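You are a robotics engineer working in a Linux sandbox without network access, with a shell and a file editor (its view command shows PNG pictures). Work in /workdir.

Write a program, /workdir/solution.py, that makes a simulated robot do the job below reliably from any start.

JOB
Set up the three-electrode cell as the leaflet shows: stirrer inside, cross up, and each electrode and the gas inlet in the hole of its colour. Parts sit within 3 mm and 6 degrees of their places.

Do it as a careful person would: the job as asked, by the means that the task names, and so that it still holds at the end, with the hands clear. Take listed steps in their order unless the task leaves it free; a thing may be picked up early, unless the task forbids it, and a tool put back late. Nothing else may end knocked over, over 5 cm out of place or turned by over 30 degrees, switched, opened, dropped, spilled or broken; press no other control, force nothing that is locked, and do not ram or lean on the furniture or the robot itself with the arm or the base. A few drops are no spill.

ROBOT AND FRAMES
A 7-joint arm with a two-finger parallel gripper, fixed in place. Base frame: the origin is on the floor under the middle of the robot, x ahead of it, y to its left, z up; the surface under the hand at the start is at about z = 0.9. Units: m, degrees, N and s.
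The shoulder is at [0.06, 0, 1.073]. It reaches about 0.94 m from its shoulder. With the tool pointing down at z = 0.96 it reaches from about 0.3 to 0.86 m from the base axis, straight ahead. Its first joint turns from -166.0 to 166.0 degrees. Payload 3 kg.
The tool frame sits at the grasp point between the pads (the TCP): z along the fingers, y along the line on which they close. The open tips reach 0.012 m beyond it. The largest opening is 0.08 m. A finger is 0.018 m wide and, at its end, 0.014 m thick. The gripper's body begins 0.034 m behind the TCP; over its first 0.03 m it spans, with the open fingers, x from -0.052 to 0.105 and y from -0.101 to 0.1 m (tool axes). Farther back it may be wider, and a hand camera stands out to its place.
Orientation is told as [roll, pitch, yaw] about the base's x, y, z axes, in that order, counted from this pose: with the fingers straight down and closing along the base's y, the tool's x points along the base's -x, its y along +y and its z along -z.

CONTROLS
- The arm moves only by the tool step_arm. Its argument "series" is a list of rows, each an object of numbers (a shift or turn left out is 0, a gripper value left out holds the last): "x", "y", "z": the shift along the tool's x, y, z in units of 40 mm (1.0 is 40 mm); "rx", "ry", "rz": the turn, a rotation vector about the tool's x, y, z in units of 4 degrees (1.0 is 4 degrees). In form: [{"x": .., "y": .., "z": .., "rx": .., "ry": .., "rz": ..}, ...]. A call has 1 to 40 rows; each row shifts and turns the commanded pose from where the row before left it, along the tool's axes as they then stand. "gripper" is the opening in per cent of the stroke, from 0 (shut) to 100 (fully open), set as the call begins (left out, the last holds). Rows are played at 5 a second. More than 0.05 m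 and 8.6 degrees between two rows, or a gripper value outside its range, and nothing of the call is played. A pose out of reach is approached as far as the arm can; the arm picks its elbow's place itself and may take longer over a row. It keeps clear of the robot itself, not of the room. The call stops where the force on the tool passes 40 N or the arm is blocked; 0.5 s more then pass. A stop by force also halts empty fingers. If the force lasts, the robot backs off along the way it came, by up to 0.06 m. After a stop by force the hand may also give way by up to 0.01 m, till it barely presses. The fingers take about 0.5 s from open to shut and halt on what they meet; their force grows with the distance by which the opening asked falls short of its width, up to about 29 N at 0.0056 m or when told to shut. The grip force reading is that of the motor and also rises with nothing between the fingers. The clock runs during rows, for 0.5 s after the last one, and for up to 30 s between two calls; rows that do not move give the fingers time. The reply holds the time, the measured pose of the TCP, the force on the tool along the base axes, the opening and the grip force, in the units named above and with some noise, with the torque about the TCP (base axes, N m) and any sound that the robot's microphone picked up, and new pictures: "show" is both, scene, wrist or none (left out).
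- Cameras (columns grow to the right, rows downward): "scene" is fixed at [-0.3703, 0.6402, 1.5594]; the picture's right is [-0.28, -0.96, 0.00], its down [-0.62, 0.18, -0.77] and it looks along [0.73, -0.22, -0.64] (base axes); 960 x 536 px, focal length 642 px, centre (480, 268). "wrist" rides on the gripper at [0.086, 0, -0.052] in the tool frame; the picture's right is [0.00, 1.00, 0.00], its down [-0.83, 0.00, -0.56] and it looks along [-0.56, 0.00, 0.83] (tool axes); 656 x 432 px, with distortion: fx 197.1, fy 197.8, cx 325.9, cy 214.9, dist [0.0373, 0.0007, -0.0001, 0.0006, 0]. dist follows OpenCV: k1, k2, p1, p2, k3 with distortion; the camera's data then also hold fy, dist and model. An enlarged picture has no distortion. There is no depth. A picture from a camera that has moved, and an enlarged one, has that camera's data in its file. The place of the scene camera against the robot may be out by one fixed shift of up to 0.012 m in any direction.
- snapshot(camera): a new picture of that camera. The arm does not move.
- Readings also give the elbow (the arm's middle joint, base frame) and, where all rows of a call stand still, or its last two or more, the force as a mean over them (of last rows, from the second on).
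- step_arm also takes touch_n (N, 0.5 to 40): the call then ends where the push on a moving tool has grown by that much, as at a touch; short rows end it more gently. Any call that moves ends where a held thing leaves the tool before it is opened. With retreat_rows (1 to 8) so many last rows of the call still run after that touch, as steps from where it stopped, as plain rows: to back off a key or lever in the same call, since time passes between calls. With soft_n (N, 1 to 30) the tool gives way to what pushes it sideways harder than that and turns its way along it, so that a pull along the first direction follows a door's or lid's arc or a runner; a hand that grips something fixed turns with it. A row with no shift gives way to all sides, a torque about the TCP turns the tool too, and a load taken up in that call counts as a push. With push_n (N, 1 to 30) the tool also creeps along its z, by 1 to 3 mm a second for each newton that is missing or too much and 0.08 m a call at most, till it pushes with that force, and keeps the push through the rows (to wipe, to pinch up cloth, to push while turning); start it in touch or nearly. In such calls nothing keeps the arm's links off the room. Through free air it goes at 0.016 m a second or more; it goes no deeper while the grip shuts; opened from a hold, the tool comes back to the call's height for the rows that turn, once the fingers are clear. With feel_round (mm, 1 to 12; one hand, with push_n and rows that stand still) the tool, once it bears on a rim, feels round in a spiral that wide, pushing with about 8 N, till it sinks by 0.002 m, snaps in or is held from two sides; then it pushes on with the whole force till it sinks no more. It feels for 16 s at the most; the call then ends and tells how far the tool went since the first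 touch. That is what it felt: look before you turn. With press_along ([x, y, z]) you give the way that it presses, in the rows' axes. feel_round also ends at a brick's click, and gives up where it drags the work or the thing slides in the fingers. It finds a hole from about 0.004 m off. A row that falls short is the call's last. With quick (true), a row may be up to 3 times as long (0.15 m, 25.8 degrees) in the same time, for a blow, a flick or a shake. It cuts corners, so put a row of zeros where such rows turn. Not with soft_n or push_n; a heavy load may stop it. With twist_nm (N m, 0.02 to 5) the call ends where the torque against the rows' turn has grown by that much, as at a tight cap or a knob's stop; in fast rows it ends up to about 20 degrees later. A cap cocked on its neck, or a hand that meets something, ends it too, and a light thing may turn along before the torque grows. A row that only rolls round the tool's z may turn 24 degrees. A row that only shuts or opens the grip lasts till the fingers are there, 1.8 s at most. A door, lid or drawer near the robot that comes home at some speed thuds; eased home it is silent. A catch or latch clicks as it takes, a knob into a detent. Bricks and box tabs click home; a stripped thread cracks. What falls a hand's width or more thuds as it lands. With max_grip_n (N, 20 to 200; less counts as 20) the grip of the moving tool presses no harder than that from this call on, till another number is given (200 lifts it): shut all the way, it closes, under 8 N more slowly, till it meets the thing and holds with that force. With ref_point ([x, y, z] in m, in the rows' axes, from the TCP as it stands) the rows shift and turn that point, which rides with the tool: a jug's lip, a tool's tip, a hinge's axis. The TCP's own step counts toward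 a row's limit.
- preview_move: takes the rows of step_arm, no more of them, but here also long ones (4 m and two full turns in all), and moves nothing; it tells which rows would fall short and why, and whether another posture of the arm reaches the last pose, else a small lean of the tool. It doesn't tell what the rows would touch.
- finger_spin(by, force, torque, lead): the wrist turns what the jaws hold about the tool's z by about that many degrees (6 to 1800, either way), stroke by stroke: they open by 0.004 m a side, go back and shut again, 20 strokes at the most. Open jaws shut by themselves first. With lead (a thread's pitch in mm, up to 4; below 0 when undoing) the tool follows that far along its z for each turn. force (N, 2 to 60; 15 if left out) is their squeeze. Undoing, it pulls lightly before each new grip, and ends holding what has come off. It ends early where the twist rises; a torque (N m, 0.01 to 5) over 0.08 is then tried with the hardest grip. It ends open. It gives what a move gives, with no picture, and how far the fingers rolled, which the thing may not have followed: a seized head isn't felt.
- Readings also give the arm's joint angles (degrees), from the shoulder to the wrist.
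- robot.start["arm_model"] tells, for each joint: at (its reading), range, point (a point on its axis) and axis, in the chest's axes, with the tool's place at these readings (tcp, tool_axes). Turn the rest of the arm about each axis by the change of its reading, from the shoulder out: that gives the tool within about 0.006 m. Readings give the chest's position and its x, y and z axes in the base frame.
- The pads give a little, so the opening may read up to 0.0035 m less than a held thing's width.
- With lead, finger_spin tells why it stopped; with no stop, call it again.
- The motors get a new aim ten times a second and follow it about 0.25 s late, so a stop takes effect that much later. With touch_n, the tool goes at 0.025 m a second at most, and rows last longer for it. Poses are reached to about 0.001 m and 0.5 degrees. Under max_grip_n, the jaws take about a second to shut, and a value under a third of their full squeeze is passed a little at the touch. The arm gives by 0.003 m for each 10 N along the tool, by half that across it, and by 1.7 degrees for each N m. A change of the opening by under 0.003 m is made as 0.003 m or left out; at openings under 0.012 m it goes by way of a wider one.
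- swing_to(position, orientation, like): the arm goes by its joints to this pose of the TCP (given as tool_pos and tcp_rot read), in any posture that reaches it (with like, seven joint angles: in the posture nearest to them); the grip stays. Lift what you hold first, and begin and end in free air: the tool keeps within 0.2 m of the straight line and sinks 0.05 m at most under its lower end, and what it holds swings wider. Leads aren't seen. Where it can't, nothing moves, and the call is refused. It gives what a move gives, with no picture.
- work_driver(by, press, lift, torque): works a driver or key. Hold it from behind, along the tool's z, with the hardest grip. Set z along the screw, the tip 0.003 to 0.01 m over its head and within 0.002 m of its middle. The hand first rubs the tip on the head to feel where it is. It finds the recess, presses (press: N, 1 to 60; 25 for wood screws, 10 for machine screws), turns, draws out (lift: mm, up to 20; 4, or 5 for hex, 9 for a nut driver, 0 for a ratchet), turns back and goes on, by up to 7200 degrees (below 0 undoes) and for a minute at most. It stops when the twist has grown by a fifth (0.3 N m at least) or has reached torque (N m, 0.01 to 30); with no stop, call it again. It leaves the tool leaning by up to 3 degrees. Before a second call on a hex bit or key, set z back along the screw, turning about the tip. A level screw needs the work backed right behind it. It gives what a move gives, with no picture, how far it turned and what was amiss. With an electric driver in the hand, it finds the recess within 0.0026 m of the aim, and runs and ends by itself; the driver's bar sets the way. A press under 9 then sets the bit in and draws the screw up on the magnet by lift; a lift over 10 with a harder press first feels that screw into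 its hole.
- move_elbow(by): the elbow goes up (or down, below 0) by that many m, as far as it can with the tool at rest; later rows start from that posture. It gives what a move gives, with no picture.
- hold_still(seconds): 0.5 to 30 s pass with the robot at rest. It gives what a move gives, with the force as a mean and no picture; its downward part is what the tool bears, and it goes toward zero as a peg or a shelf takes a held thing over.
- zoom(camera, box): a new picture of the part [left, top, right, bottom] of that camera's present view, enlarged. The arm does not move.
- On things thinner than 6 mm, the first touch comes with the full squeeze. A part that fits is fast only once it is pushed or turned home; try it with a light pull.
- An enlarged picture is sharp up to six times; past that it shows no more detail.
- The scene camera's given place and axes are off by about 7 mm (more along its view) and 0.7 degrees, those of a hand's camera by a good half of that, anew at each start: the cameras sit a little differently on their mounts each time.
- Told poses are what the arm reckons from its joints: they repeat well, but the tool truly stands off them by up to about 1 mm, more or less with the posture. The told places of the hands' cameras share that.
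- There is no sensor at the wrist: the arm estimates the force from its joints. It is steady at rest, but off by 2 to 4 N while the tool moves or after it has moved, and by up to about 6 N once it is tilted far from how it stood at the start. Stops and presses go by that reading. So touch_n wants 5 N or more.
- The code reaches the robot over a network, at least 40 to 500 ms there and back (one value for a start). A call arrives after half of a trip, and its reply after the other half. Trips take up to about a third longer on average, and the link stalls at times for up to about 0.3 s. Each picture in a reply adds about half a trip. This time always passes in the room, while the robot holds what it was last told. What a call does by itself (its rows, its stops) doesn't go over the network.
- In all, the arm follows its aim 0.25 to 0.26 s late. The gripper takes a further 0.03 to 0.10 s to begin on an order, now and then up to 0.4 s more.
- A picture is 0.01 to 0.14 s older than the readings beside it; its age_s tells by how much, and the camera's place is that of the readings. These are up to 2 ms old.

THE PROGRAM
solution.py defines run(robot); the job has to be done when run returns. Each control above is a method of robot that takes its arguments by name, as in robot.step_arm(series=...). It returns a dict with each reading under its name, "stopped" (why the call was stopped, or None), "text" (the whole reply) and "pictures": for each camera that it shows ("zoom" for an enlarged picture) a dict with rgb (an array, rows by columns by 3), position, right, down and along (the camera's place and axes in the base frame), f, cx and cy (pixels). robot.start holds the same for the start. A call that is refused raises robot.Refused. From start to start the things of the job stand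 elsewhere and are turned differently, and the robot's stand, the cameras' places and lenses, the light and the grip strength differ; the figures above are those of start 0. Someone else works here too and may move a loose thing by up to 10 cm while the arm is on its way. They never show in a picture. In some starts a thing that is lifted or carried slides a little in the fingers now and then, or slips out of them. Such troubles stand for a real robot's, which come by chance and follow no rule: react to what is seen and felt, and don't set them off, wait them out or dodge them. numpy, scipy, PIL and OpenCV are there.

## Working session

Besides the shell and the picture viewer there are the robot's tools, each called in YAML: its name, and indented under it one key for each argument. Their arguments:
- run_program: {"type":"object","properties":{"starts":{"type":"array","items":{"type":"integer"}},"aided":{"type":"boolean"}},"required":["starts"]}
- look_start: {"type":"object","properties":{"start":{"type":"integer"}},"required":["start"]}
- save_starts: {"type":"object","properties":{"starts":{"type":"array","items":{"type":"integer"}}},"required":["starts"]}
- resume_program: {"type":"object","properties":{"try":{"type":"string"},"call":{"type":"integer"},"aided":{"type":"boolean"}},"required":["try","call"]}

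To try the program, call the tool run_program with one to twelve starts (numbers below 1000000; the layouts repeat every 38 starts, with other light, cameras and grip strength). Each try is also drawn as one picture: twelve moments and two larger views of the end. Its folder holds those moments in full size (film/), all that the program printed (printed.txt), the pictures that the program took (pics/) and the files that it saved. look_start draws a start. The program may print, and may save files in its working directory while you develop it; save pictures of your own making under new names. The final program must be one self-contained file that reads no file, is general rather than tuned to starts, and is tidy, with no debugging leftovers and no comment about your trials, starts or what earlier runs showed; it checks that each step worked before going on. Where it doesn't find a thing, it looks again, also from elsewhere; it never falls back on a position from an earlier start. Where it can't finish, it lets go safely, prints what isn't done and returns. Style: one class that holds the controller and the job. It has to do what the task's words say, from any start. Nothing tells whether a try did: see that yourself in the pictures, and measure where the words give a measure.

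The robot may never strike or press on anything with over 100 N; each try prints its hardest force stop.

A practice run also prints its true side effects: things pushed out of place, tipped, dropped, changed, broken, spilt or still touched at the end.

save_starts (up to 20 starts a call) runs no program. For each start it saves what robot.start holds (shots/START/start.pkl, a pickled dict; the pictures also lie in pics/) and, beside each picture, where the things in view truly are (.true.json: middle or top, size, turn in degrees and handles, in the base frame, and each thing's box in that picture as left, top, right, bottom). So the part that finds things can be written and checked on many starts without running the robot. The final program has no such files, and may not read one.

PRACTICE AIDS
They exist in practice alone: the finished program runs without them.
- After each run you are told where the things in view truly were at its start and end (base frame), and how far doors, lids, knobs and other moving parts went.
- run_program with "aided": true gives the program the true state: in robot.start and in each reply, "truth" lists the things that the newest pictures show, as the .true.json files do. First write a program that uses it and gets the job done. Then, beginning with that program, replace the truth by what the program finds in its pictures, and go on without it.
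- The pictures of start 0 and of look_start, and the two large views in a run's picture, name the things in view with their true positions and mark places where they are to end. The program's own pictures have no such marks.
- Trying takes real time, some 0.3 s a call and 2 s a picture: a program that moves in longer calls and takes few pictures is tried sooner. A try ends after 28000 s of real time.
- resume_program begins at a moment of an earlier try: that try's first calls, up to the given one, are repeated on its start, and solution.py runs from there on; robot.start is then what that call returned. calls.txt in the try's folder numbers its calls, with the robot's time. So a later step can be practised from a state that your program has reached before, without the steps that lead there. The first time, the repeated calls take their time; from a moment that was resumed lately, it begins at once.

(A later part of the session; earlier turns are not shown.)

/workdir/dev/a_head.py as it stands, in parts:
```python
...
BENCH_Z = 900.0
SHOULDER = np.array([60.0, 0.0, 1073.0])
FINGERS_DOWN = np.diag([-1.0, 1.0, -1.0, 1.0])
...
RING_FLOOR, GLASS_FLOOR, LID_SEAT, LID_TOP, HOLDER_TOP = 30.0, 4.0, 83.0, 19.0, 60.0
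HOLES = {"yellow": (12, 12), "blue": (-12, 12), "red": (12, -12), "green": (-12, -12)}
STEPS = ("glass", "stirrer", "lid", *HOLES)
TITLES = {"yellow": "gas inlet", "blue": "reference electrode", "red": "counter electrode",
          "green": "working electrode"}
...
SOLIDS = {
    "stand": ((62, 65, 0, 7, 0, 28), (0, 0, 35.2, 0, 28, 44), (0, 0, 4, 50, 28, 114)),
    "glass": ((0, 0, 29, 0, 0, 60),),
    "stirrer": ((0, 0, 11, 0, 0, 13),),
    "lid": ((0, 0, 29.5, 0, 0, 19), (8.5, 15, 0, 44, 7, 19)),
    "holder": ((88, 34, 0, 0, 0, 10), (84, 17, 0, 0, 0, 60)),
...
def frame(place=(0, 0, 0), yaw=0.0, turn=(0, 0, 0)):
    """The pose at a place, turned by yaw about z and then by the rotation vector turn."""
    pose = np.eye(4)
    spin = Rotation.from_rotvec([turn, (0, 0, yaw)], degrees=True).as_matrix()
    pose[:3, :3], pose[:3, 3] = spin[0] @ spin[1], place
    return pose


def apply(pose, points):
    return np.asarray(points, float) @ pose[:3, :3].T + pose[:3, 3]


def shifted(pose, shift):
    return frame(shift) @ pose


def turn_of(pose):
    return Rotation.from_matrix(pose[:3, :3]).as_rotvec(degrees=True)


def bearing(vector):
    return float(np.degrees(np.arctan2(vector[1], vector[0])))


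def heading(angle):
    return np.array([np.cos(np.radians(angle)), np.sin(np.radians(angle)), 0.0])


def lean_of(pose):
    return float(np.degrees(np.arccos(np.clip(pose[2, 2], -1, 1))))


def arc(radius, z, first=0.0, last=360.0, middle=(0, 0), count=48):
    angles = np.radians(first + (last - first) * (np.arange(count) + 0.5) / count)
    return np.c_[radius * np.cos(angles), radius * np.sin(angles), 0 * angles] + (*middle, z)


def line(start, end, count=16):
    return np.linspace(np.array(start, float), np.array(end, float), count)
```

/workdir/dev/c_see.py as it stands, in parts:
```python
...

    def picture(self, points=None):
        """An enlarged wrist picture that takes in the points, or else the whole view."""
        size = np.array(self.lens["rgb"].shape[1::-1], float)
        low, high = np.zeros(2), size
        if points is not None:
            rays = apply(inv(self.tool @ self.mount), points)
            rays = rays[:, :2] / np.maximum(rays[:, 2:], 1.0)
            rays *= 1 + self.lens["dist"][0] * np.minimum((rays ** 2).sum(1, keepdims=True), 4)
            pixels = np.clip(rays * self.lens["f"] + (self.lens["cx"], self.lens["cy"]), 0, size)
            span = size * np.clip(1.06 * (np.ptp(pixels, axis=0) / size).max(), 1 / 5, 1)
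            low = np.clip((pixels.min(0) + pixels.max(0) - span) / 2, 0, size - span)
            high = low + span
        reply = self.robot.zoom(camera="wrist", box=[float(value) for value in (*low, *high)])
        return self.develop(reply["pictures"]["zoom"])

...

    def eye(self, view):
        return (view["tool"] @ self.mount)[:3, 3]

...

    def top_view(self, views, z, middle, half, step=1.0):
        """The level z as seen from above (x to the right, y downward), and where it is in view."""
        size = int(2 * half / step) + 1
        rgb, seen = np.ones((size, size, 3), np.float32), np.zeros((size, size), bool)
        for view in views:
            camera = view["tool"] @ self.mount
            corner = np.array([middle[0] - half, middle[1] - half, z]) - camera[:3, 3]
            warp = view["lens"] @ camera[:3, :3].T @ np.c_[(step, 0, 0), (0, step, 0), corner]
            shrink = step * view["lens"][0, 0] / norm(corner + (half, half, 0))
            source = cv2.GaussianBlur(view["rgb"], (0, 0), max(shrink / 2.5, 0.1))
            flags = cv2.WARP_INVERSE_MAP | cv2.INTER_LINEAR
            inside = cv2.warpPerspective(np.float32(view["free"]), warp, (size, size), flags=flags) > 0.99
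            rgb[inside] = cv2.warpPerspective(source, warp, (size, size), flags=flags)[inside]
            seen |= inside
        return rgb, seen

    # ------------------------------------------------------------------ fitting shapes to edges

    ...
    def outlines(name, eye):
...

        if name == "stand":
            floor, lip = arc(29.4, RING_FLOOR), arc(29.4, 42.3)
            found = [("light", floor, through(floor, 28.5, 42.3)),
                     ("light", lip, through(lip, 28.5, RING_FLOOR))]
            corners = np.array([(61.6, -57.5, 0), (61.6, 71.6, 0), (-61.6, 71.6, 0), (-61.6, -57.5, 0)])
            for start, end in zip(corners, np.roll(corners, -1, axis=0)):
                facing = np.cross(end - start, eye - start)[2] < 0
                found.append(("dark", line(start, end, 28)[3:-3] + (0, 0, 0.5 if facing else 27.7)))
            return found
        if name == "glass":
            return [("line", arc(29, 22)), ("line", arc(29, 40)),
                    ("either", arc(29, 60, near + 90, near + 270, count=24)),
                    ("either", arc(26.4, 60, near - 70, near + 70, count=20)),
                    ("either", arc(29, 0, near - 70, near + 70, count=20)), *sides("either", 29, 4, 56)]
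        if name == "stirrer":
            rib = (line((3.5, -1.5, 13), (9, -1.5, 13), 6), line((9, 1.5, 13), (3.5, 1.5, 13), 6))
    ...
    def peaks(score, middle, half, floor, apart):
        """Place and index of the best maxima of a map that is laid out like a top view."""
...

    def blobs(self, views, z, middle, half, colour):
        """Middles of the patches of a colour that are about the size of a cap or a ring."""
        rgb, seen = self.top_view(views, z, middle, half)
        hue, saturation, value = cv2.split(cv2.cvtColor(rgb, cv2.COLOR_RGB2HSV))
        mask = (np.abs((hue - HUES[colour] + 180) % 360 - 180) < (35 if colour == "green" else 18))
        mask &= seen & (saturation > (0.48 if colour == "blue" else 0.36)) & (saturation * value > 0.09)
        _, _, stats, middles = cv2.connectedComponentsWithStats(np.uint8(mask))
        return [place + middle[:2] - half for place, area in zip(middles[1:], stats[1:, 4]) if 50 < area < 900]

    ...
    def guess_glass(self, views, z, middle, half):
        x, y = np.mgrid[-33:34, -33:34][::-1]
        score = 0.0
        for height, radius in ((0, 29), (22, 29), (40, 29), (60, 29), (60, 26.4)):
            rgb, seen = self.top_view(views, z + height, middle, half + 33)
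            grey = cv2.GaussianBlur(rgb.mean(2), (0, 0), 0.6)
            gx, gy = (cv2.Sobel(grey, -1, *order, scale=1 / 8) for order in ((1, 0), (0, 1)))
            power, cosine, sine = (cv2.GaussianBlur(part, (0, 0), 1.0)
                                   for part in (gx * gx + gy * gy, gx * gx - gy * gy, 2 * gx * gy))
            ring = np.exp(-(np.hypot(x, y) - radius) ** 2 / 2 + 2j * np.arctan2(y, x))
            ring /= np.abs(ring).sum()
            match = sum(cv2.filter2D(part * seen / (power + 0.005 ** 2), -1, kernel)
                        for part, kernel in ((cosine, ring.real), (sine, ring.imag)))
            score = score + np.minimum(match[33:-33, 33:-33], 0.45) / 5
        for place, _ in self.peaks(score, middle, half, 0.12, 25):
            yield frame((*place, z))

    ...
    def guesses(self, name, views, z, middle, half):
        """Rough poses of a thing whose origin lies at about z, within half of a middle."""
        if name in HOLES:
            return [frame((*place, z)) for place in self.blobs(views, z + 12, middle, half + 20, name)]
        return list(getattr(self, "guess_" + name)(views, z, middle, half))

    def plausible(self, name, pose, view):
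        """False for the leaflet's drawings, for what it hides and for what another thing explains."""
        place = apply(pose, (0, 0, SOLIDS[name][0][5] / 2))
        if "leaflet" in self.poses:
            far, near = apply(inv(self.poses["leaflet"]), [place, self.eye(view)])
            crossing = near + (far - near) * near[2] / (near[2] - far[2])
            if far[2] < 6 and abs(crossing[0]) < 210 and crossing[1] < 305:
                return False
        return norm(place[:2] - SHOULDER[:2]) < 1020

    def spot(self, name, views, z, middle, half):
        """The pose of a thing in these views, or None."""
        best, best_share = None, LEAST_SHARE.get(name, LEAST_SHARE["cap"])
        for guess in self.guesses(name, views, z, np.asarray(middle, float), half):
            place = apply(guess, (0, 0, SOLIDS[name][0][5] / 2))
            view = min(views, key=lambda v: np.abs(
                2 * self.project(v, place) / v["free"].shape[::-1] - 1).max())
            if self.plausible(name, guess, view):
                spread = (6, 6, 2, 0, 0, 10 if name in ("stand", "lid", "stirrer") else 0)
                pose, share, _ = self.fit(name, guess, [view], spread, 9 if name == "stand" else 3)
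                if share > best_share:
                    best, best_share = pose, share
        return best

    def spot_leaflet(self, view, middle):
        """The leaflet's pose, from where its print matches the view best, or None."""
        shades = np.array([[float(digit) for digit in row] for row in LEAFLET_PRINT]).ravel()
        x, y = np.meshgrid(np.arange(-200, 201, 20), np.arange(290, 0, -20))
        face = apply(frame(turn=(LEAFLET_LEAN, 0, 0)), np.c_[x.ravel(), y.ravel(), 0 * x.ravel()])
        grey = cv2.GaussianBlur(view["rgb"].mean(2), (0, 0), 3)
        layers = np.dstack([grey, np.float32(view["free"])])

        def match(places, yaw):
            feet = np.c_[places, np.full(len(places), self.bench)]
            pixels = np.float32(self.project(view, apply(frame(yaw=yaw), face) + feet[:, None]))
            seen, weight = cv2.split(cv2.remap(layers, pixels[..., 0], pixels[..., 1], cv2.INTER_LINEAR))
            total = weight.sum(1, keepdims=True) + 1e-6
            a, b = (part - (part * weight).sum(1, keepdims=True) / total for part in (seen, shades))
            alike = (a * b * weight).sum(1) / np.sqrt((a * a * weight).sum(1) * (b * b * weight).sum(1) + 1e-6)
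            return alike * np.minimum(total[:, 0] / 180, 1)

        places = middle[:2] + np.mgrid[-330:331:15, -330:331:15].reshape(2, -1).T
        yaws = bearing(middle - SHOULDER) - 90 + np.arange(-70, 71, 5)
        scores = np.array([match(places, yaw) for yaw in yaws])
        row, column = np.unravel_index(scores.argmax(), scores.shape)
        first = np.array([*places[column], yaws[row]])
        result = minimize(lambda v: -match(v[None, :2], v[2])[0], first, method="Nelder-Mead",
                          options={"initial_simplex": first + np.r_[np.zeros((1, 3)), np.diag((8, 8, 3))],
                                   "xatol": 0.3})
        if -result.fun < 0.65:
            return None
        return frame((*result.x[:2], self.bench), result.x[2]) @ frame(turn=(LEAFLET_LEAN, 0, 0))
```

View /tmp/m.png

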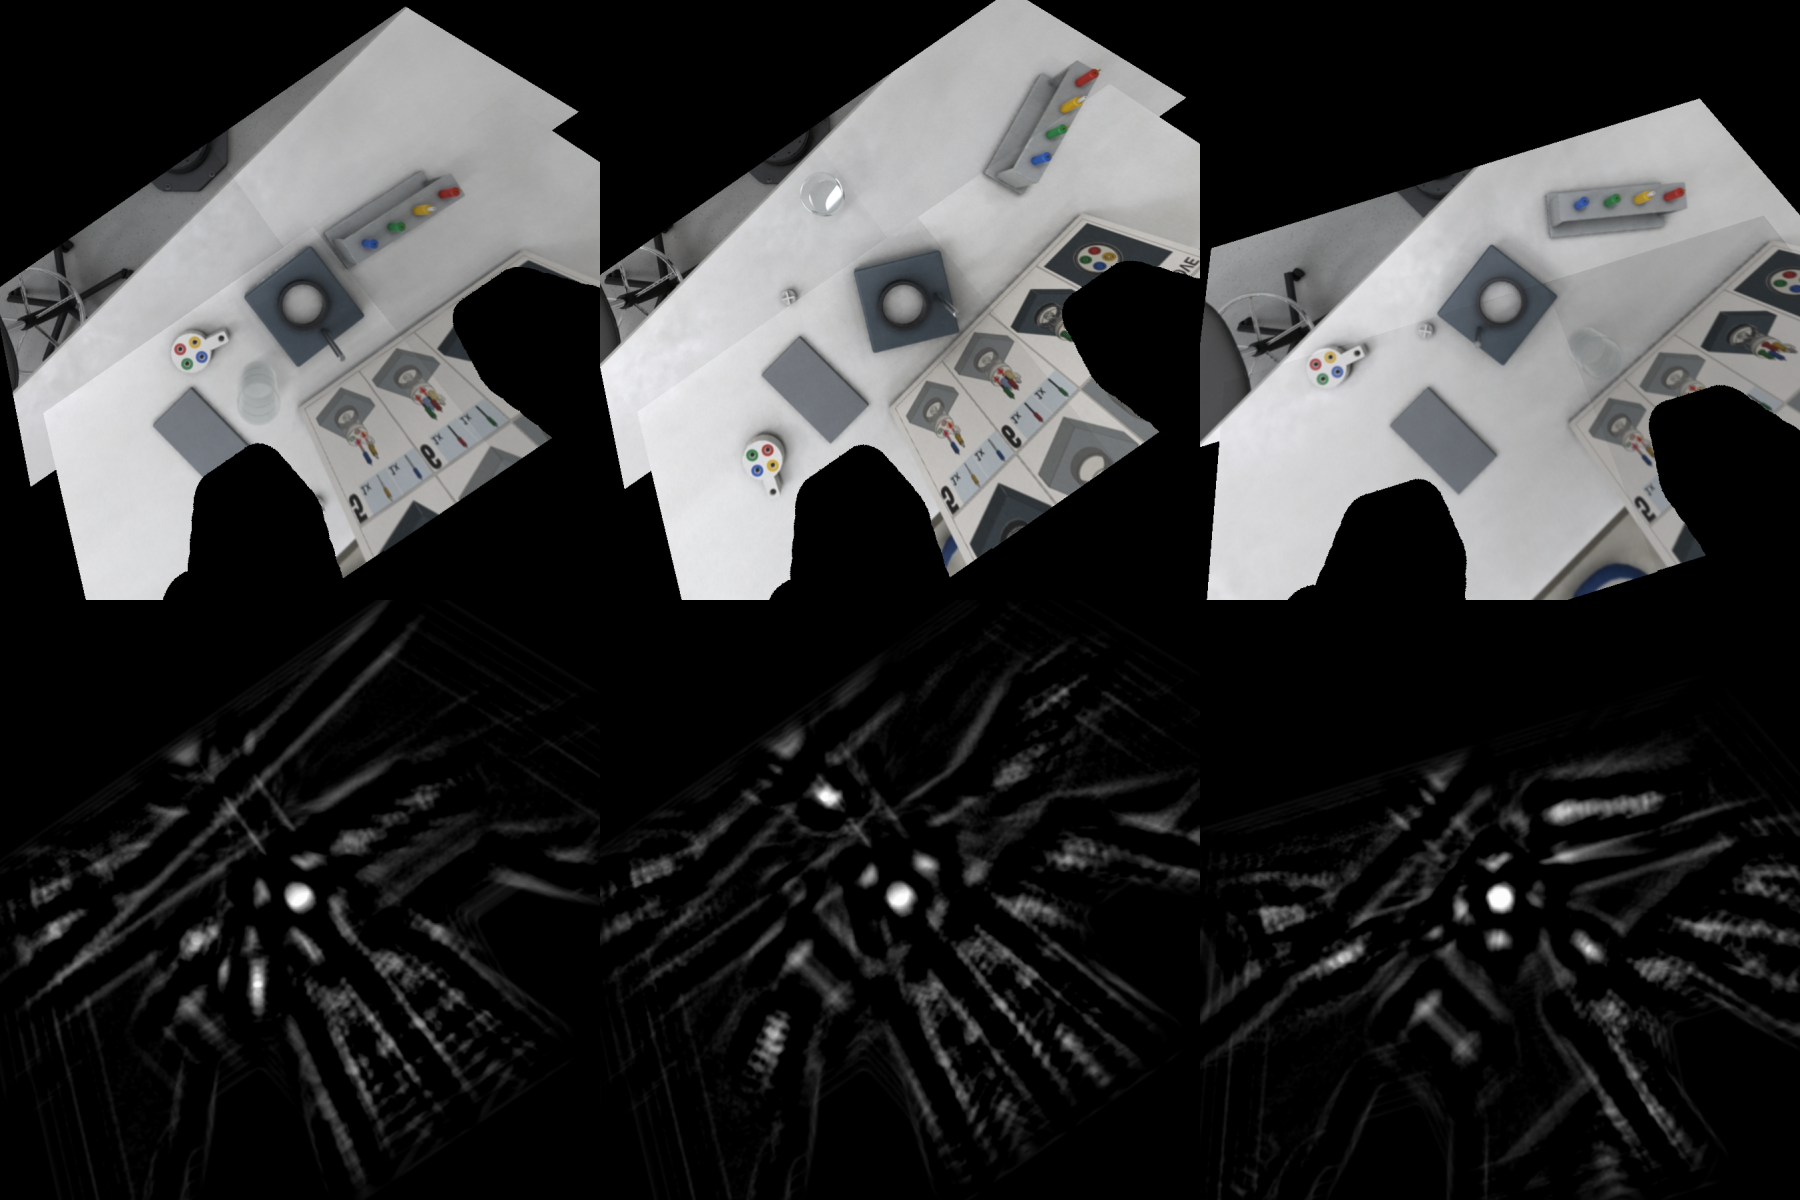

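```bash
cd /workdir; python3 - <<'E'
s=open('dev/c_see.py').read()
a=s.index('    def picture(self'); b=s.index('    def eye(self')
s=s[:a]+'''    def picture(self, low=(0, 0), high=(1, 1)):
        """An undistorted view of a part of the wrist camera's field, given in shares of it."""
        size = np.array(self.lens["rgb"].shape[1::-1], float)
        box = [float(value) for value in (*(size * low), *(size * high))]
        return self.develop(self.robot.zoom(camera="wrist", box=box)["pictures"]["zoom"])

    def picture_of(self, pose, half, low, high):
        """An enlarged view that takes in a cylinder round the z axis of a pose."""
        points = np.concatenate([arc(half, z, count=12) for z in (low, high)])
        rays = apply(inv(self.tool @ self.mount) @ pose, points)
        rays = rays[:, :2] / np.maximum(rays[:, 2:], 1.0)
        rays *= 1 + self.lens["dist"][0] * np.minimum((rays ** 2).sum(1, keepdims=True), 4)
        pixels = rays * self.lens["f"] + (self.lens["cx"], self.lens["cy"])
        shares = np.clip(pixels / self.lens["rgb"].shape[1::-1], 0, 1)
        span = np.clip(1.08 * np.ptp(shares, axis=0).max(), 0.2, 1)
        corner = np.clip((shares.min(0) + shares.max(0) - span) / 2, 0, 1 - span)
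        return self.picture(corner, corner + span)

    def develop(self, shot):
        """Turns a picture into a view, in whose colours the bench is about (1, 1, 1)."""
        rgb = cv2.GaussianBlur(np.asarray(shot["rgb"], np.float32), (0, 0), 0.8)
        if self.white is None:
            grey = rgb.mean(2)
            self.white = np.median(rgb[grey >= np.percentile(grey, 60)], axis=0)
        rgb /= self.white
        rgb /= np.percentile(rgb.mean(2), 88)
        lens = np.array([[shot["f"], 0, shot["cx"] - 0.5], [0, shot["f"], shot["cy"] - 0.5], [0, 0, 1]])
        free = np.ones(rgb.shape[:2], np.float32)
        hand = apply(inv(self.mount), self.hand_points(self.gap))
        for point in hand[(hand[:, 2] > 25) & (norm(hand[:, :2], axis=1) < 3 * hand[:, 2])]:
            middle = (lens @ point / point[2])[:2].astype(int)
            cv2.circle(free, tuple(middle.tolist()), int(4.5 * shot["f"] / point[2]), 0, -1)
        return {"rgb": rgb, "free": free, "lens": lens, "tool": self.tool.copy()}

'''+s[b:]
a=s.index('    def top_view(self'); b=s.index('    # ------------------------------------------------------------------ fitting')
s=s[:a]+'''    def top_view(self, view, z, middle, half, step=1.0):
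        """The level z as seen from above (x to the right, y downward), and where it is in view."""
        size = (int(2 * half / step) + 1,) * 2
        camera = view["tool"] @ self.mount
        corner = np.array([middle[0] - half, middle[1] - half, z]) - camera[:3, 3]
        warp = view["lens"] @ camera[:3, :3].T @ np.c_[(step, 0, 0), (0, step, 0), corner]
        shrink = step * view["lens"][0, 0] / norm(corner + (half, half, 0))
        source = cv2.GaussianBlur(view["rgb"], (0, 0), max(shrink / 2.5, 0.1))
        flags = cv2.WARP_INVERSE_MAP | cv2.INTER_LINEAR
        return (cv2.warpPerspective(source, warp, size, flags=flags, borderMode=cv2.BORDER_REPLICATE),
                cv2.warpPerspective(view["free"], warp, size, flags=flags) > 0.99)

'''+s[b:]
a=s.index('    def blobs('); b=s.index('    def plausible')
s=s[:a]+s[a:b].replace('views','view')+s[b:]
a=s.index('    def plausible'); b=s.index('    def spot_leaflet')
s=s[:a]+'''    def plausible(self, name, pose, view):
        """False for the leaflet's drawings, for what it hides and for a place that is taken."""
        place = apply(pose, (0, 0, SOLIDS[name][0][5] / 2))
        if "leaflet" in self.poses:
            far, near = apply(inv(self.poses["leaflet"]), [place, self.eye(view)])
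            crossing = near + (far - near) * near[2] / (near[2] - far[2])
            if far[2] < 6 and abs(crossing[0]) < 210 and crossing[1] < 305:
                return False
        return norm(place[:2] - SHOULDER[:2]) < 1020

    def spot(self, name, views, z, middle, half):
        """The pose of a thing in whichever of the views shows it best, or None."""
        best, best_share = None, LEAST_SHARE.get(name, LEAST_SHARE["cap"])
        spread = (6, 6, 0, 0, 0, 10 if name in ("stand", "lid", "stirrer") else 0)
        for view in views:
            for guess in self.guesses(name, view, z, np.asarray(middle, float), half):
                if self.plausible(name, guess, view):
                    tilt = np.array((0, 0, 4, 4, 4, 0)) * (name in ("lid", *HOLES))
                    pose, share, _ = self.fit(name, guess, [view], spread + tilt, 9 if name == "stand" else 3)
                    if share > best_share:
                        best, best_share = pose, share
        return best

'''+s[b:]
s=s.replace('''        layers = np.dstack([grey, np.float32(view["free"])])''','''        layers = np.dstack([grey, view["free"]])''')
s=s.replace('0.5 if facing else 27.7','3.0 if facing else 27.7')
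s=s.replace('np.minimum(match[33:-33, 33:-33], 0.45) / 5','match[33:-33, 33:-33] / 5').replace('self.peaks(score, middle, half, 0.12, 25)','self.peaks(score, middle, half, 0.22, 20)')
open('dev/c_see.py','w').write(s)
E
cat > dev/b_init.py <<'E'
LEAST_SHARE = {"stand": 0.5, "glass": 0.48, "stirrer": 0.72, "lid": 0.5, "cap": 0.5}

# For each part: height of the finger tips in its frame, its width between the pads, the opening
# before the grip, the opening that lets it go, and how far above its place it first meets anything.
GRIPS = {
    "glass": (38.0, 57.4, 80, 72, 15),
    "stirrer": (9.8, 15.4, 30, 18.6, 32),
    "lid": (8.5, 58.4, 80, 70, 25),
    **{colour: (4.0, 11.2, 30, 20, 46) for colour in HOLES},
}
STIRRER_FALL = 29.0
HOVER = 70.0
TOUCH_N = 7.0


class CellBuilder:
    """The controller of the arm and the job of setting up the cell."""

    def __init__(self, robot):
        self.robot = robot
        self.tool, self.gap = np.eye(4), 80.0
        self.read(robot.start)
        self.lens = robot.start["pictures"]["wrist"]
        camera = np.eye(4)
        axes = np.column_stack([self.lens[axis] for axis in ("right", "down", "along")])
        camera[:3, :3] = Rotation.from_matrix(axes).as_matrix()
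        camera[:3, 3] = 1000 * np.array(self.lens["position"])
        self.mount = inv(self.tool) @ camera
        self.finger = np.concatenate([skin((-9, 9), (0, 14), (-6, 12), 4.5),
                                      skin((-10, 10), (3, 20), (-15, -8), 7),
                                      skin((-10.5, 10.5), (3, 27), (-34, -20), 7)])
        self.body = np.concatenate([skin((-22, 22), (-101, 101), (-50, -34), 9),
                                    skin((-32, 32), (-103, 103), (-100, -58), 22),
                                    skin((-52, -28), (-20, 20), (-83, -46), 12),
                                    skin((75, 111), (-14, 14), (-82, -46), 10),
                                    *(arc(radius, z, count=20) for radius, z in
                                      ((90, -115), (90, -150), (50, -200), (50, -250), (50, -295)))])
        self.white = None
        self.bench = BENCH_Z
        self.poses = {}
        self.held, self.in_hand, self.held_width = None, None, 0.0
        self.done = []

E
cat >> dev/a_head.py <<'E'
def skin(x, y, z, pitch):
    """Points all over the surface of the box with these ranges."""
    ticks = [np.linspace(low, high, int(np.ceil((high - low) / pitch)) + 1) for low, high in (x, y, z)]
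    points = np.stack(np.meshgrid(*ticks), axis=-1).reshape(-1, 3)
    return points[((points == points.min(0)) | (points == points.max(0))).any(1)]


E
cat > dev/d_move.py <<'E'
    # ------------------------------------------------------------------ room and reach

    def hand_points(self, gap):
        finger = self.finger + (0, gap / 2, 0)
        return np.concatenate([finger, finger * (1, -1, 1), self.body])

    @staticmethod
    def thing_points(name):
        points = []
        for wide, deep, radius, middle, low, high in SOLIDS[name]:
            points.append(skin((-wide, wide), (middle - deep, middle + deep), (low, high), 6) if wide else
                          np.concatenate([arc(radius, z, count=int(6 + radius)) for z in
                                          np.linspace(low, high, 2 + int((high - low) / 10))]))
        return np.concatenate(points)

    def distances(self, points, skip=()):
        """How far each point is from the known things."""
        least = np.full(len(points), np.inf)
        for name, pose in self.poses.items():
            if name not in skip:
                x, y, z = apply(inv(pose), points).T
                for wide, deep, radius, middle, low, high in SOLIDS[name]:
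                    side = np.hypot(np.maximum(abs(x) - wide, 0), np.maximum(abs(y - middle) - deep, 0)) - radius
                    level = np.maximum(low - z, z - high)
                    least = np.minimum(least, np.hypot(np.maximum(side, 0), np.maximum(level, 0)))
        return least

    @staticmethod
    def wrist(tool):
        """Where the arm's wrist joint stands for a pose of the tool."""
        flange = tool[:3, 3] - 207 * tool[:3, 2]
        outward = heading(bearing(flange - SHOULDER))
        outward -= tool[:3, 2] * (outward @ tool[:3, 2])
        return flange - 88 * outward / norm(outward)

    def room(self, tool, gap, skip=(), load=None):
        """The least distance of the hand, the wrist and any load (points) from the known things."""
        points = self.hand_points(gap) if load is None else np.concatenate([self.hand_points(gap), load])
        points = apply(tool, points)
        wrist = self.wrist(tool)
        forearm = wrist + np.outer((0, 0.15, 0.3), SHOULDER + (0, 0, 250) - wrist)
        over_bench = points[2 * len(self.finger):, 2].min() - self.bench - (8 if load is None else 0)
        distances = self.distances(np.concatenate([points, forearm]), skip)
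        return min(distances[:-3].min(), distances[-3:].min() - 75, over_bench)

    @staticmethod
    def posture(tool):
        """The tool's tilt from straight down (a rotation vector) and its yaw, as the wrist counts it."""
        axis = np.cross((0, 0, -1), tool[:3, 2])
        tilt = axis * np.degrees(np.arccos(np.clip(-tool[2, 2], -1, 1))) / max(norm(axis), 1e-9)
        azimuth = bearing(tool[:3, 3] - SHOULDER)
        yaw = bearing(-(frame(turn=-tilt) @ tool)[:3, 0])
        return tilt, azimuth + (yaw - azimuth + 134) % 360 - 134

    def roll(self, tool):
        """The yaw of the hand against the arm: at 0 the camera is on the robot's side."""
        return self.posture(tool)[1] - bearing(tool[:3, 3] - SHOULDER)

    def in_reach(self, tool):
        return (330 < norm(self.wrist(tool) - SHOULDER) < 708 and norm(tool[:2, 3] - SHOULDER[:2]) > 280
                and -95 < self.roll(tool) < 187)

    def between(self, start, end, pace, turn=7.0):
        """Poses from after start up to end, no more than pace and turn apart."""
        (tilt_a, yaw_a), (tilt_b, yaw_b) = self.posture(start), self.posture(end)
        way = end[:3, 3] - start[:3, 3]
        count = int(max(norm(way) / pace, (abs(yaw_b - yaw_a) + norm(tilt_b - tilt_a)) / turn)) + 1
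        return [frame(start[:3, 3] + way * share, yaw_a + (yaw_b - yaw_a) * share,
                      tilt_a + (tilt_b - tilt_a) * share) @ FINGERS_DOWN
                for share in np.arange(1, count + 1) / count]

    def route(self, goal):
        """Corners of the lowest way to a goal that keeps well clear of things."""
        load = None if self.held is None else apply(self.in_hand, self.thing_points(self.held))

        def raised(tool, z, back):
            inward = -heading(bearing(tool[:3, 3] - SHOULDER))
            tool = shifted(tool, inward * back + (0, 0, max(z - tool[2, 3], 0)))
            for _ in range(25):
                if norm(self.wrist(tool) - SHOULDER) > 708:
                    tool = shifted(tool, inward * 10)
            return tool

        wanted = min(20.0, *(self.room(tool, self.gap, load=load) - 1.5 for tool in (self.tool, goal)))
        best, best_room = None, 0.5
        for z, back in itertools.product((0, 1010, 1050, 1090, 1130, 1180, 1250), (0, 70)):
            corners = [raised(self.tool, z, back), raised(goal, z, back), goal]
            least = np.inf
            for start, end in zip([self.tool, *corners], corners):
                for tool in self.between(start, end, 12, 6):
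                    if least > best_room:
                        near_end = min(norm(tool[:2, 3] - other[:2, 3]) for other in (self.tool, goal))
                        room = self.room(tool, self.gap, load=load)
                        least = min(least, room - min(near_end / 4, 20 - wanted))
            if least >= max(wanted, 0.5):
                return corners
            if least > best_room:
                best, best_room = corners, least
        if best is None:
            raise RuntimeError("no clear way for the arm")
        return best

    # ------------------------------------------------------------------ moving

    def read(self, reply):
        self.tool = np.eye(4)
        self.tool[:3, :3] = Rotation.from_euler("xyz", reply["tcp_rot"], degrees=True).as_matrix()
        self.tool[:3, 3] = 1000 * np.array(reply["tool_pos"])
        self.tool = self.tool @ FINGERS_DOWN
        self.gap = 1000 * reply["grip_width"]
        return reply

    def rows(self, path):
        rows = []
        for start, end in zip([self.tool, *path], path):
            step = inv(start) @ end
            values = (*(step[:3, 3] / 40), *(turn_of(step) / 4))
            rows.append(dict(zip(("x", "y", "z", "rx", "ry", "rz"), map(float, values))))
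        return rows

    def play(self, rows, **options):
        """Plays rows; returns whether the arm was stopped. Raises if a held thing has left the hand."""
        for first in range(0, len(rows), 40):
            reply = self.read(self.robot.step_arm(series=rows[first:first + 40], **options))
            if self.held and self.gap < self.held_width - 3:
                name, self.held = self.held, None
                self.poses[name] = self.tool @ self.in_hand
                raise RuntimeError(f"the {TITLES.get(name, name)} slipped out of the fingers")
            if reply["stopped"]:
                return True
        return False

    def glide(self, corners, pace, **options):
        """Moves in straight lines through the corners; returns whether the arm was stopped."""
        path = []
        for start, end in zip([self.tool, *corners], corners):
            if norm(end - start) > 1e-6:
                path += self.between(start, end, pace) + [end]
        return self.play(self.rows(path or corners), **options)

    def settle(self, goal):
        """Works off what is left between the tool and a goal that it has been sent to."""
        for _ in range(4):
            left = inv(self.tool) @ goal
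            if norm(left[:3, 3]) < 0.25 and norm(turn_of(left)) < 0.2:
                return
            self.glide([goal], 10)

    def travel(self, goal):
        stopped = self.glide(self.route(goal), 30 if self.held else 42)
        if stopped or norm(self.tool[:3, 3] - goal[:3, 3]) > 8:
            raise RuntimeError("the arm did not get where it was sent")

    def feel(self, goal, pace=5.0):
        """Moves slowly towards a goal, up to a touch; returns how far it is still off."""
        self.glide([goal], pace, touch_n=TOUCH_N)
        return norm(self.tool[:3, 3] - goal[:3, 3])

    def set_gap(self, gap):
        self.play([{"z": 0.0}] * 4, gripper=float(gap / 0.8))

    def withdraw(self, by):
        """Goes straight up, or back along the fingers where that is out of reach."""
        up = shifted(self.tool, (0, 0, by))
        self.glide([up if self.in_reach(up) else self.tool @ frame((0, 0, -by))], 12)

E
cat > dev/e_job.py <<'E'
    # ------------------------------------------------------------------ looking

    def aimed(self, eye, yaw, pitch):
        """The tool's pose that puts the camera at eye."""
        tool = frame(eye, yaw) @ frame(turn=(0, pitch, 0)) @ FINGERS_DOWN
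        return tool @ frame(-self.mount[:3, 3])

    def go_to_see(self, point, distance, slant=30.0, rolls=(0, 45, -45, 90, -85, 135, 180)):
        """Takes the camera to where it sees a point from about this distance and slant."""
        azimuth = bearing(point - SHOULDER)
        for further, flatter in ((0, 0), (40, 0), (40, 12), (100, 12), (130, 25), (200, 25)):
            for roll in rolls:
                yaw, angle = azimuth + roll, np.radians(slant + flatter)
                ray = heading(yaw) * np.sin(angle) - (0, 0, np.cos(angle))
                eye = point - ray * (distance + further)
                tool = self.aimed(eye, yaw, min(0.0, 36 - slant - flatter))
                if (self.in_reach(tool) and self.room(tool, self.gap) > 15
                        and self.distances(line(eye, point - 45 * ray, 30), ("glass",)).min() > 5):
                    return self.travel(tool)
        raise RuntimeError("no place to look from")

    def overlook(self, azimuth, radius, pitch):
        """Takes the camera high over the bench."""
        eye = (SHOULDER + radius * heading(azimuth)) * (1, 1, 0) + (0, 0, self.bench + 430)
        self.travel(self.aimed(eye, azimuth, pitch))

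    def find_stand(self):
        """Finds the leaflet and the stand, starting where the scene camera looks."""
        scene = self.robot.start["pictures"]["scene"]
        eye, ray = 1000 * np.array(scene["position"]), np.array(scene["along"])
        azimuth = bearing(eye + ray * (self.bench - eye[2]) / ray[2] - SHOULDER)
        self.poses.pop("stand", None)
        for aside in (0, 25, -25, 55, -55, 10):
            self.overlook(azimuth + aside, 400, -10)
            view, middle = self.picture(), SHOULDER + 650 * heading(azimuth + aside)
            leaflet = self.spot_leaflet(view, middle)
            if leaflet is not None:
                self.poses["leaflet"] = leaflet
            stand = self.spot("stand", [view], self.bench, middle, 400)
            if stand is not None and "leaflet" in self.poses:
                self.poses["stand"] = stand
                return
        raise RuntimeError("the stand and the leaflet were not found")

    def calibrate(self):
        """Works out how the camera really sits on the hand, from views of the stand all round."""
        stand, views = self.poses["stand"], []
        azimuth = bearing(stand[:3, 3] - SHOULDER)
        for roll, pitch, aside, height in ((-60, 15, 0, 210), (0, 0, 90, 200), (0, 0, -90, 200),
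                                           (0, -20, 0, 170), (90, 0, 0, 170), (180, 12, 0, 180)):
            tool = frame(stand[:3, 3] + (0, 0, 30), azimuth + roll) @ frame(turn=(0, pitch, 0))
            tool = tool @ frame((0, aside, height - 30)) @ FINGERS_DOWN
            if self.in_reach(tool) and self.room(tool, self.gap) > 15:
                self.travel(tool)
                views.append(self.picture_of(stand, 85, 0, 40))
        mount, self.mount = self.mount, self.mount.copy()
        stand, share, mount = self.fit("stand", stand, views, (8, 8, 0.5, 0, 0, 3), 12,
                                       mount_spread=(4, 4, 5, 0.4, 0.4, 0.4))
        if len(views) < 4 or share < 0.6:
            raise RuntimeError("the views of the stand do not agree")
        self.poses["stand"], self.mount, self.bench = stand, mount, stand[2, 3]

    def survey(self, names):
        """Looks over the bench, from more places if need be, till the named parts are found."""
        azimuth = bearing(self.poses["stand"][:3, 3] - SHOULDER)
        missing = list(names)
        for name in names:
            self.poses.pop(name, None)
        for aside, radius, pitch in ((0, 480, 3), (24, 500, 3), (-24, 500, 3), (8, 400, 15)):
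            self.overlook(azimuth + aside, radius, pitch)
            views = [self.picture(corner, np.add(corner, 0.4))
                     for corner in itertools.product((0.14, 0.46), (0, 0.28))]
            middle = SHOULDER + 640 * heading(azimuth + aside)
            for name in list(missing):
                pose = self.spot(name, views, self.bench + HOLDER_TOP * (name in HOLES), middle, 440)
                if pose is not None:
                    self.poses[name] = pose
                    missing.remove(name)
            self.place_holder()
            if not missing:
                return

    def place_holder(self):
        """The holder stands under the row of electrodes that are still in it."""
        slots = {"blue": -60, "green": -20, "yellow": 20, "red": 60}
        known = [(slot, self.poses[name][:3, 3]) for name, slot in slots.items()
                 if name in self.poses and name not in self.done]
        if len(known) > 1:
            (first, start), (_, end) = known[0], known[-1]
            self.poses["holder"] = frame((*start[:2], self.bench), bearing(end - start)) @ frame((-first, 0, 0))

    def close_view(self, name, pose, margin):
        wide, _, radius, _, _, high = SOLIDS[name][0]
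        return self.picture_of(pose, 1.3 * wide + radius + margin, 0, high)

    def recheck(self, name, spread, margin=6.0):
        """Measures anew a thing that is in view from here."""
        view = self.close_view(name, self.poses[name], margin)
        pose, share, _ = self.fit(name, self.poses[name], [view], spread, 3)
        if share < 0.4:
            raise RuntimeError(f"the {TITLES.get(name, name)} is not where it was")
        self.poses[name] = pose

    # ------------------------------------------------------------------ choosing grips

    def place_of(self, name):
        """Where a part belongs."""
        if name in HOLES:
            return self.poses["lid"] @ frame((*HOLES[name], LID_TOP))
        height = {"glass": 0, "stirrer": GLASS_FLOOR, "lid": LID_SEAT - RING_FLOOR}[name]
        return self.poses["stand"] @ frame((0, 0, RING_FLOOR + height))

    def best_placing(self, name, in_hand, place, yaws):
        """Of the yaws that a part may be put down at, the one with most room: (merit, yaw) or None."""
        options = []
        for yaw in yaws:
            tool = place @ frame(yaw=yaw) @ inv(in_hand)
            above = shifted(tool, (0, 0, GRIPS[name][4] + 10))
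            if self.in_reach(tool) and self.in_reach(above):
                room = self.room(tool, GRIPS[name][3], (name, "glass" if name == "stirrer" else "lid"))
                if room > 1.0:
                    options.append((min(room, 15) - abs(self.roll(tool) - 20) / 400, yaw))
        return max(options, default=None)

    def best_seating(self, name, in_hand):
        place = shifted(self.place_of(name), (0, 0, STIRRER_FALL * (name == "stirrer")))
        return self.best_placing(name, in_hand, place, range(0, 360, {"stirrer": 90, "lid": 360}.get(name, 5)))

    def choose_grip(self, name):
        """The tool's pose in the part's frame, and whether the part can go to its place in this grip."""
        pose, fallback = self.poses[name], None
        for slant in (0, 10, 20, 30, 45):
            tips, _, opening, _, entry = GRIPS[name]
            yaws = range(0, 360, 10)
            if name == "stirrer":
                tips, opening, yaws = (1.5, 40, yaws) if slant else (tips, opening, range(45, 360, 90))
            if name == "lid":
                yaws = [yaw for yaw in yaws if 45 < yaw % 180 < 135]
            options, seatings = [], {}
            for pitch, yaw in itertools.product({slant, -slant}, yaws):
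                middle = tips + 9 * heading(slant).sum()
                grip = frame((0, 0, middle), yaw) @ frame(turn=(0, pitch, 0)) @ frame((0, 0, 3)) @ FINGERS_DOWN
                tool = pose @ grip
                way = [tool @ frame((0, 0, -back)) for back in (0, 25, HOVER)]
                lifted = shifted(tool, (0, 0, entry + 10 if name in HOLES else 15))
                if not all(self.in_reach(stop) for stop in (*way, lifted)):
                    continue
                room = min(self.room(stop, opening, (name,)) for stop in way)
                if room < 2.5:
                    continue
                key = (pitch, yaw * (name == "lid"))
                if key not in seatings:
                    seatings[key] = None if name == "stirrer" and slant else self.best_seating(name, inv(grip))
                merit = min(room, 20) - abs(self.roll(tool) - 10) / 60
                options.append((seatings[key] is not None, merit + (seatings[key] or (0,))[0], grip))
            if options:
                direct, _, grip = max(options, key=lambda option: option[:2])
                if direct:
                    return grip, opening, True
                fallback = fallback or (grip, opening, False)
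        if fallback is None:
            raise RuntimeError(f"there is no room to grip the {TITLES.get(name, name)}")
        return fallback

    # ------------------------------------------------------------------ the steps

    def measure_and_hover(self, name):
        """Measures a part from two places; ends above it. Returns the grip and whether it is direct."""
        grip, opening, _ = self.choose_grip(name)
        hover = self.poses[name] @ grip @ frame((0, 0, -HOVER))
        asides = [hover @ frame((0, side, -back)) for back in (20, 60) for side in (75, -75)]
        self.travel(max(filter(self.in_reach, asides), key=lambda tool: min(self.room(tool, 80), 25)))
        self.set_gap(80)
        views, sightings = [], []
        for margin in (25, 8):
            pose = self.poses[name]
            views.append(self.close_view(name, pose, margin))
            sighting = self.spot(name, views[-1:], pose[2, 3], pose[:3, 3], margin + 10)
            if sighting is None:
                self.poses.pop(name)
                raise RuntimeError(f"the {TITLES.get(name, name)} is not where it was")
            sightings.append(apply(sighting, (0, 0, SOLIDS[name][0][5] / 2)))
            self.poses[name] = sighting
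            if len(views) == 1:
                grip, opening, direct = self.choose_grip(name)
                self.travel(sighting @ grip @ frame((0, 0, -HOVER)))
                first = sighting
        rays = [(point - self.eye(view)) / norm(point - self.eye(view)) for point, view in zip(sightings, views)]
        lengths = np.linalg.lstsq(np.c_[rays[0], -rays[1]], sightings[1] - sightings[0], rcond=None)[0]
        pose = shifted(self.poses[name], rays[1] * np.clip(lengths[1], -10, 10))
        if name == "stirrer":
            pose = pose @ frame(yaw=90 * round(turn_of(inv(pose) @ first)[2] / 90))
        tilt = {"lid": 8, "glass": 0.5, "stirrer": 0.5}.get(name, 1.5)
        spread = (3, 3, 3, tilt, tilt, 5 * (name in ("lid", "stirrer")))
        pose, share, _ = self.fit(name, pose, views, spread, 2)
        if share < 0.8 * LEAST_SHARE.get(name, LEAST_SHARE["cap"]):
            raise RuntimeError(f"two views of the {TITLES.get(name, name)} do not agree")
        self.poses[name] = pose
        self.set_gap(opening)
        return grip, direct

    def pick(self, name):
        """Grips a part and lifts it; returns whether it can go to its place in this grip."""
        grip, direct = self.measure_and_hover(name)
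        goal = self.poses[name] @ grip
        before = goal @ frame((0, 0, -SOLIDS[name][0][5] + GRIPS[name][0] - 5))
        self.glide([before], 12)
        self.settle(before)
        if self.feel(goal, 4) > 2.5:
            raise RuntimeError(f"the fingers met something before they were round the {TITLES.get(name, name)}")
        self.set_gap(0)
        width = 21.4 if name == "stirrer" and lean_of(grip) < 175 else GRIPS[name][1]
        if abs(self.gap - width) > 2.0:
            raise RuntimeError(f"the fingers did not close on the {TITLES.get(name, name)} as they should")
        self.held, self.held_width = name, self.gap
        self.in_hand = inv(self.tool) @ self.poses.pop(name)
        self.in_hand[1, 3] = 0.0
        if name in HOLES:
            self.glide([shifted(self.tool, (0, 0, GRIPS[name][4] + 10))], 8)
        else:
            self.withdraw(30)
        return direct

    def measure_in_hand(self):
        name = self.held
        pose = self.tool @ self.in_hand
        view = self.close_view(name, pose, 8)
        spread = (2, 0.3, 2, 0.4, 2, 3 * (name in ("lid", "stirrer")))
        pose, share, _ = self.fit(name, pose, [view], spread, 4, axes=self.tool)
        if share < 0.35:
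            raise RuntimeError(f"the {TITLES.get(name, name)} has shifted in the fingers")
        self.in_hand = inv(self.tool) @ pose

    def let_go(self):
        name, self.held = self.held, None
        self.poses[name] = self.tool @ self.in_hand
        self.set_gap(self.gap + GRIPS[name][3] - GRIPS[name][1])

    def seat(self):
        """Takes the held part to its place and lets it go there."""
        name = self.held
        base = "lid" if name in HOLES else "stand"
        seating = self.best_seating(name, self.in_hand)
        if seating is None:
            raise RuntimeError(f"there is no room to put the {TITLES.get(name, name)} in")

        def tool_at(height):
            height += STIRRER_FALL * (name == "stirrer")
            return self.place_of(name) @ frame((0, 0, height), seating[1]) @ inv(self.in_hand)

        entry = GRIPS[name][4]
        self.travel(tool_at({"glass": 95, "stirrer": 65, "lid": 42}.get(name, entry + 10)))
        for _ in range(3):
            self.recheck(base, (1.5, 1.5, 0.3, 0.2, 0.2, 1) if base == "lid" else (1.5, 1.5, 0, 0, 0, 1))
            self.measure_in_hand()
            self.glide([tool_at(entry + 4)], 10)
            self.settle(tool_at(entry + 4))
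            self.feel(tool_at(-2.0 * (name != "stirrer")), 4)
            if self.tool[2, 3] - tool_at(0)[2, 3] < 2.0:
                self.let_go()
                self.poses[name] = self.place_of(name) @ frame(yaw=seating[1])
                self.withdraw(60 if name != "glass" else 50)
                return
            self.glide([shifted(self.tool, (0, 0, tool_at(entry + 10)[2, 3] - self.tool[2, 3]))], 8)
        raise RuntimeError(f"the {TITLES.get(name, name)} does not go in")

    def free_place(self, name):
        """A bare spot of the bench within easy reach, between things that stand on it."""
        leaflet = apply(self.poses["leaflet"], [(-200, 0, 0), (200, 0, 0)])
        feet = [pose[:3, 3] for pose in self.poses.values()] + [*leaflet, self.tool[:3, 3]]
        hull = cv2.convexHull(np.float32(feet)[:, :2].copy())
        spots = np.array([(*(SHOULDER + radius * heading(azimuth))[:2], self.bench + 10)
                          for radius in range(460, 741, 20) for azimuth in range(-160, 160, 2)])
        spots = spots[[cv2.pointPolygonTest(hull, tuple(spot[:2]), True) > -10 for spot in spots]]
        bare = np.ones(len(spots), bool)
        for view in self.overview:
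            rgb, seen = self.top_view(view, self.bench, (0, 0), 1000, 4.0)
            dark = cv2.dilate(np.uint8(seen & (rgb.mean(2) < 0.68)), np.ones((17, 17), np.uint8))
            bare &= dark[tuple(np.int32((spots[:, 1::-1] + 1000) / 4).T)] == 0
        merit = np.minimum(self.distances(spots), 80) - norm(spots - self.tool[:3, 3], axis=1) / 15 + 50 * bare
        return frame(spots[merit.argmax()] - (0, 0, 10))

    def put_down(self):
        """Sets the held part down on the bench, where it can be gripped anew."""
        name = self.held
        place = self.free_place(name)
        placing = self.best_placing(name, self.in_hand, place, range(0, 360, 10))
        if placing is None:
            raise RuntimeError(f"there is no room to put the {TITLES.get(name, name)} down")
        place = place @ frame(yaw=placing[1])
        self.travel(shifted(place, (0, 0, 30)) @ inv(self.in_hand))
        self.measure_in_hand()
        self.glide([shifted(place, (0, 0, 10)) @ inv(self.in_hand)], 8)
        self.feel(shifted(place, (0, 0, -2)) @ inv(self.in_hand), 2)
        self.let_go()
        self.glide([self.tool @ frame((0, 0, -HOVER))], 12)

    def confirm(self, name):
        """Looks whether a part sits in its place."""
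        place = self.poses[name]
        self.go_to_see(apply(place, (0, 0, SOLIDS[name][0][5])), 170, 6 if name == "stirrer" else 30)
        view = self.close_view(name, place, 16)
        pose = self.spot(name, [view], place[2, 3], place[:3, 3], 20)
        if pose is None or norm((pose - place)[:3, 3]) > 2.5 or lean_of(pose) > 4:
            raise RuntimeError(f"the {TITLES.get(name, name)} does not sit in its place")
        if name == "lid":
            self.poses[name] = self.fit(name, place, [view], (1, 1, 0.5, 0.3, 0.3, 1), 2)[0]

    def install(self, name):
        if name not in self.poses:
            self.survey([name])
        if name not in self.poses:
            raise RuntimeError(f"the {TITLES.get(name, name)} was not found")
        if not self.pick(name):
            self.put_down()
            return
        self.seat()
        self.confirm(name)
        self.done.append(name)

    def run(self):
        self.glide([shifted(self.tool, (0, 0, max(1255 - self.tool[2, 3], 0)))], 40)
        for attempt in range(3):
            try:
                self.find_stand()
                self.calibrate()
                break
            except RuntimeError as trouble:
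                print(trouble)
        self.survey(STEPS)
        for attempt in range(12):
            left = [name for name in STEPS if name not in self.done]
            if not left:
                break
            try:
                self.install(left[0])
            except RuntimeError as trouble:
                print(trouble)
                if self.held or "sit" in str(trouble) or "slipped" in str(trouble):
                    break
                self.set_gap(max(self.gap + 10, 30) if self.gap < 70 else 80)
                self.withdraw(60)
        print("done:", self.done)


def run(robot):
    CellBuilder(robot).run()
E
python3 - <<'E'
s=open('/workdir/dev/e_job.py').read()
s=s.replace('''            middle = SHOULDER + 640 * heading(azimuth + aside)
''','''            middle = SHOULDER + 640 * heading(azimuth + aside)
            self.overview += views
''')
open('/workdir/dev/e_job.py','w').write(s)
s=open('/workdir/dev/b_init.py').read()
s=s.replace('        self.poses = {}\n','        self.poses, self.overview = {}, []\n')
open('/workdir/dev/b_init.py','w').write(s)
E
cat > dev/z_debug.py <<'E'


# ---- development only
import pickle, time, traceback, builtins
NAMES={'stand':'cell stand','glass':'glass cell','stirrer':'stirrer disc','lid':'cell lid','yellow':'gas inlet','blue':'reference electrode','red':'counter electrode','green':'working electrode','leaflet':'electrode cell leaflet','holder':'electrode holder'}
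def true_pose(name,truth):
    t=truth[NAMES[name]]; c=np.array(t['centre'])*1000; z=t['foot_top_z'][0]*1000
    off={'stand':-7,'lid':-14.5,'leaflet':-96.5}.get(name,0)
    return frame((c[0],c[1],z+(46 if name in HOLES else 0)),t['yaw'])@frame((0,off,0))
def err(name,P,T,digits=1):
    if P is None: return 'None'
    if NAMES[name] not in T: return '?'
    Q=true_pose(name,T); per=90 if name=='stirrer' else 360
    e=(P[:3,3]-Q[:3,3]); a=(bearing(P[:3,0])-bearing(Q[:3,0])+per/2)%per-per/2
    return ' '.join(f'{x:.{digits}f}' for x in e)+(f' a{a:.1f}' if name in('stand','lid','stirrer','leaflet') else '')+(f' lean {lean_of(P):.1f}/{T[NAMES[name]]["tilt"]}' if name!='leaflet' else '')
LOG=[]
def log(*a):
    LOG.append(' '.join(str(x) for x in a))
def print(*a):
    log('PRINT',*a); builtins.print(*a)
class Spy:
    def __init__(s,r): s.r=r; s.start=r.start; s.Refused=r.Refused; s.n=0; s.truth={t['name']:t for t in r.start.get('truth',[])}; s.t=0; s.last=r.start
    def __getattr__(s,k):
        f=getattr(s.r,k)
        def g(**kw):
            s.n+=1; r=f(**kw); s.last=r; s.t=r.get('t',s.t)
            for t in r.get('truth',[]): s.truth[t['name']]=t
            if k=='step_arm':
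                extra=[l for l in r['text'].split('\n') if l and not l.startswith(('t:','tool_pos','tcp_rot','force','ft_','grip_w','finger_f','joint','elbow','chest'))]
                log(f'  #{s.n} t{r["t"]:.0f} rows {len(kw["series"])}',{a:b for a,b in kw.items() if a!='series'} or '',np.round(np.array(r['tool_pos'])*1000,1),r['tcp_rot'],'F',r['force'],'w',r['grip_width'],r['finger_force'],' | '.join(extra)[:260])
            return r
        return g
class Debug(CellBuilder):
    views=[]; depth=0; fits=[]
    def develop(s,shot):
        v=super().develop(shot); v['n']=s.robot.n
        s.views.append(dict(n=s.robot.n,shot={k:x for k,x in shot.items() if k!='rgb'},tool=s.tool.copy(),gap=s.gap,truth=dict(s.robot.truth),mount=s.mount.copy(),held=s.held,in_hand=s.in_hand,poses=dict(s.poses),white=s.white,bench=s.bench))
        return v
    def glide(s,corners,pace,**o):
        r=super().glide(corners,pace,**o); e=inv(s.tool)@corners[-1]; LOG[-1]+=f' err {e[:3,3].round(1)} {turn_of(e).round(1)}'; return r
    def fit(s,name,pose,views,*a,**k):
        r=super().fit(name,pose,views,*a,**k)
        if not s.depth:
            log('fit',name,[v['n'] for v in views],f'share {r[1]:.2f} moved',(r[0]-pose)[:3,3].round(1),'ERR',err(name,r[0],s.robot.truth))
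            s.fits.append((name,[v['n'] for v in views],r[0],r[2],r[1]))
        return r
    def spot(s,name,views,*a,**k):
        s.depth+=1; r=super().spot(name,views,*a,**k); s.depth-=1
        log('spot',name,[v['n'] for v in views],'ERR',err(name,r,s.robot.truth))
        if r is not None and len(views)==1: s.fits.append((name,[views[0]['n']],r,s.mount,0))
        return r
    def spot_leaflet(s,*a):
        r=super().spot_leaflet(*a); log('leaflet',err('leaflet',r,s.robot.truth)); return r
    def calibrate(s):
        m=s.mount.copy(); super().calibrate(); d=inv(m)@s.mount; log('mount',d[:3,3].round(1),turn_of(d).round(2),'bench',round(s.bench,2))
    def choose_grip(s,name,*a):
        r=super().choose_grip(name,*a); t=s.poses[name]@r[0]; log('grip',name,'r',round(norm(t[:2,3]-SHOULDER[:2])),'roll',round(s.roll(t)),'slant',round(180-lean_of(r[0])),r[1:],'room',round(s.room(t,r[1],(name,)),1)); return r
    def measure_in_hand(s,*a,**k):
        b=s.in_hand.copy(); r=super().measure_in_hand(*a,**k); log('in hand',s.held,s.in_hand[:3,3].round(1),'change',(s.in_hand-b)[:3,3].round(1),turn_of(s.in_hand@inv(b)).round(1)); return r
    def install(s,name):
        log('=====',name); return super().install(name)
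def run(robot):
    spy=Spy(robot); c=Debug(spy); t=time.process_time()
    try: c.run()
    except Exception: print(traceback.format_exc()[-700:])
    print('cpu',round(time.process_time()-t),'t',round(spy.t),'calls',spy.n)
    open('log.txt','w').write('\n'.join(LOG)+'\n'); pickle.dump((c.views,c.fits),open('views.pkl','wb'))
E
cat > dev/mk.sh <<'E'
#!/bin/bash
cd /workdir/dev; cat a_head.py b_init.py d_move.py c_see.py e_job.py > core.py
if [ "$1" = final ]; then cp core.py ../solution.py; else cat core.py z_debug.py $1 > ../solution.py; fi
python3 -m pyflakes core.py 2>/dev/null; python3 -c "import ast;ast.parse(open('/workdir/solution.py').read())"; wc -l core.py
E
chmod +x dev/mk.sh; dev/mk.sh
```

```text
970 core.py
```

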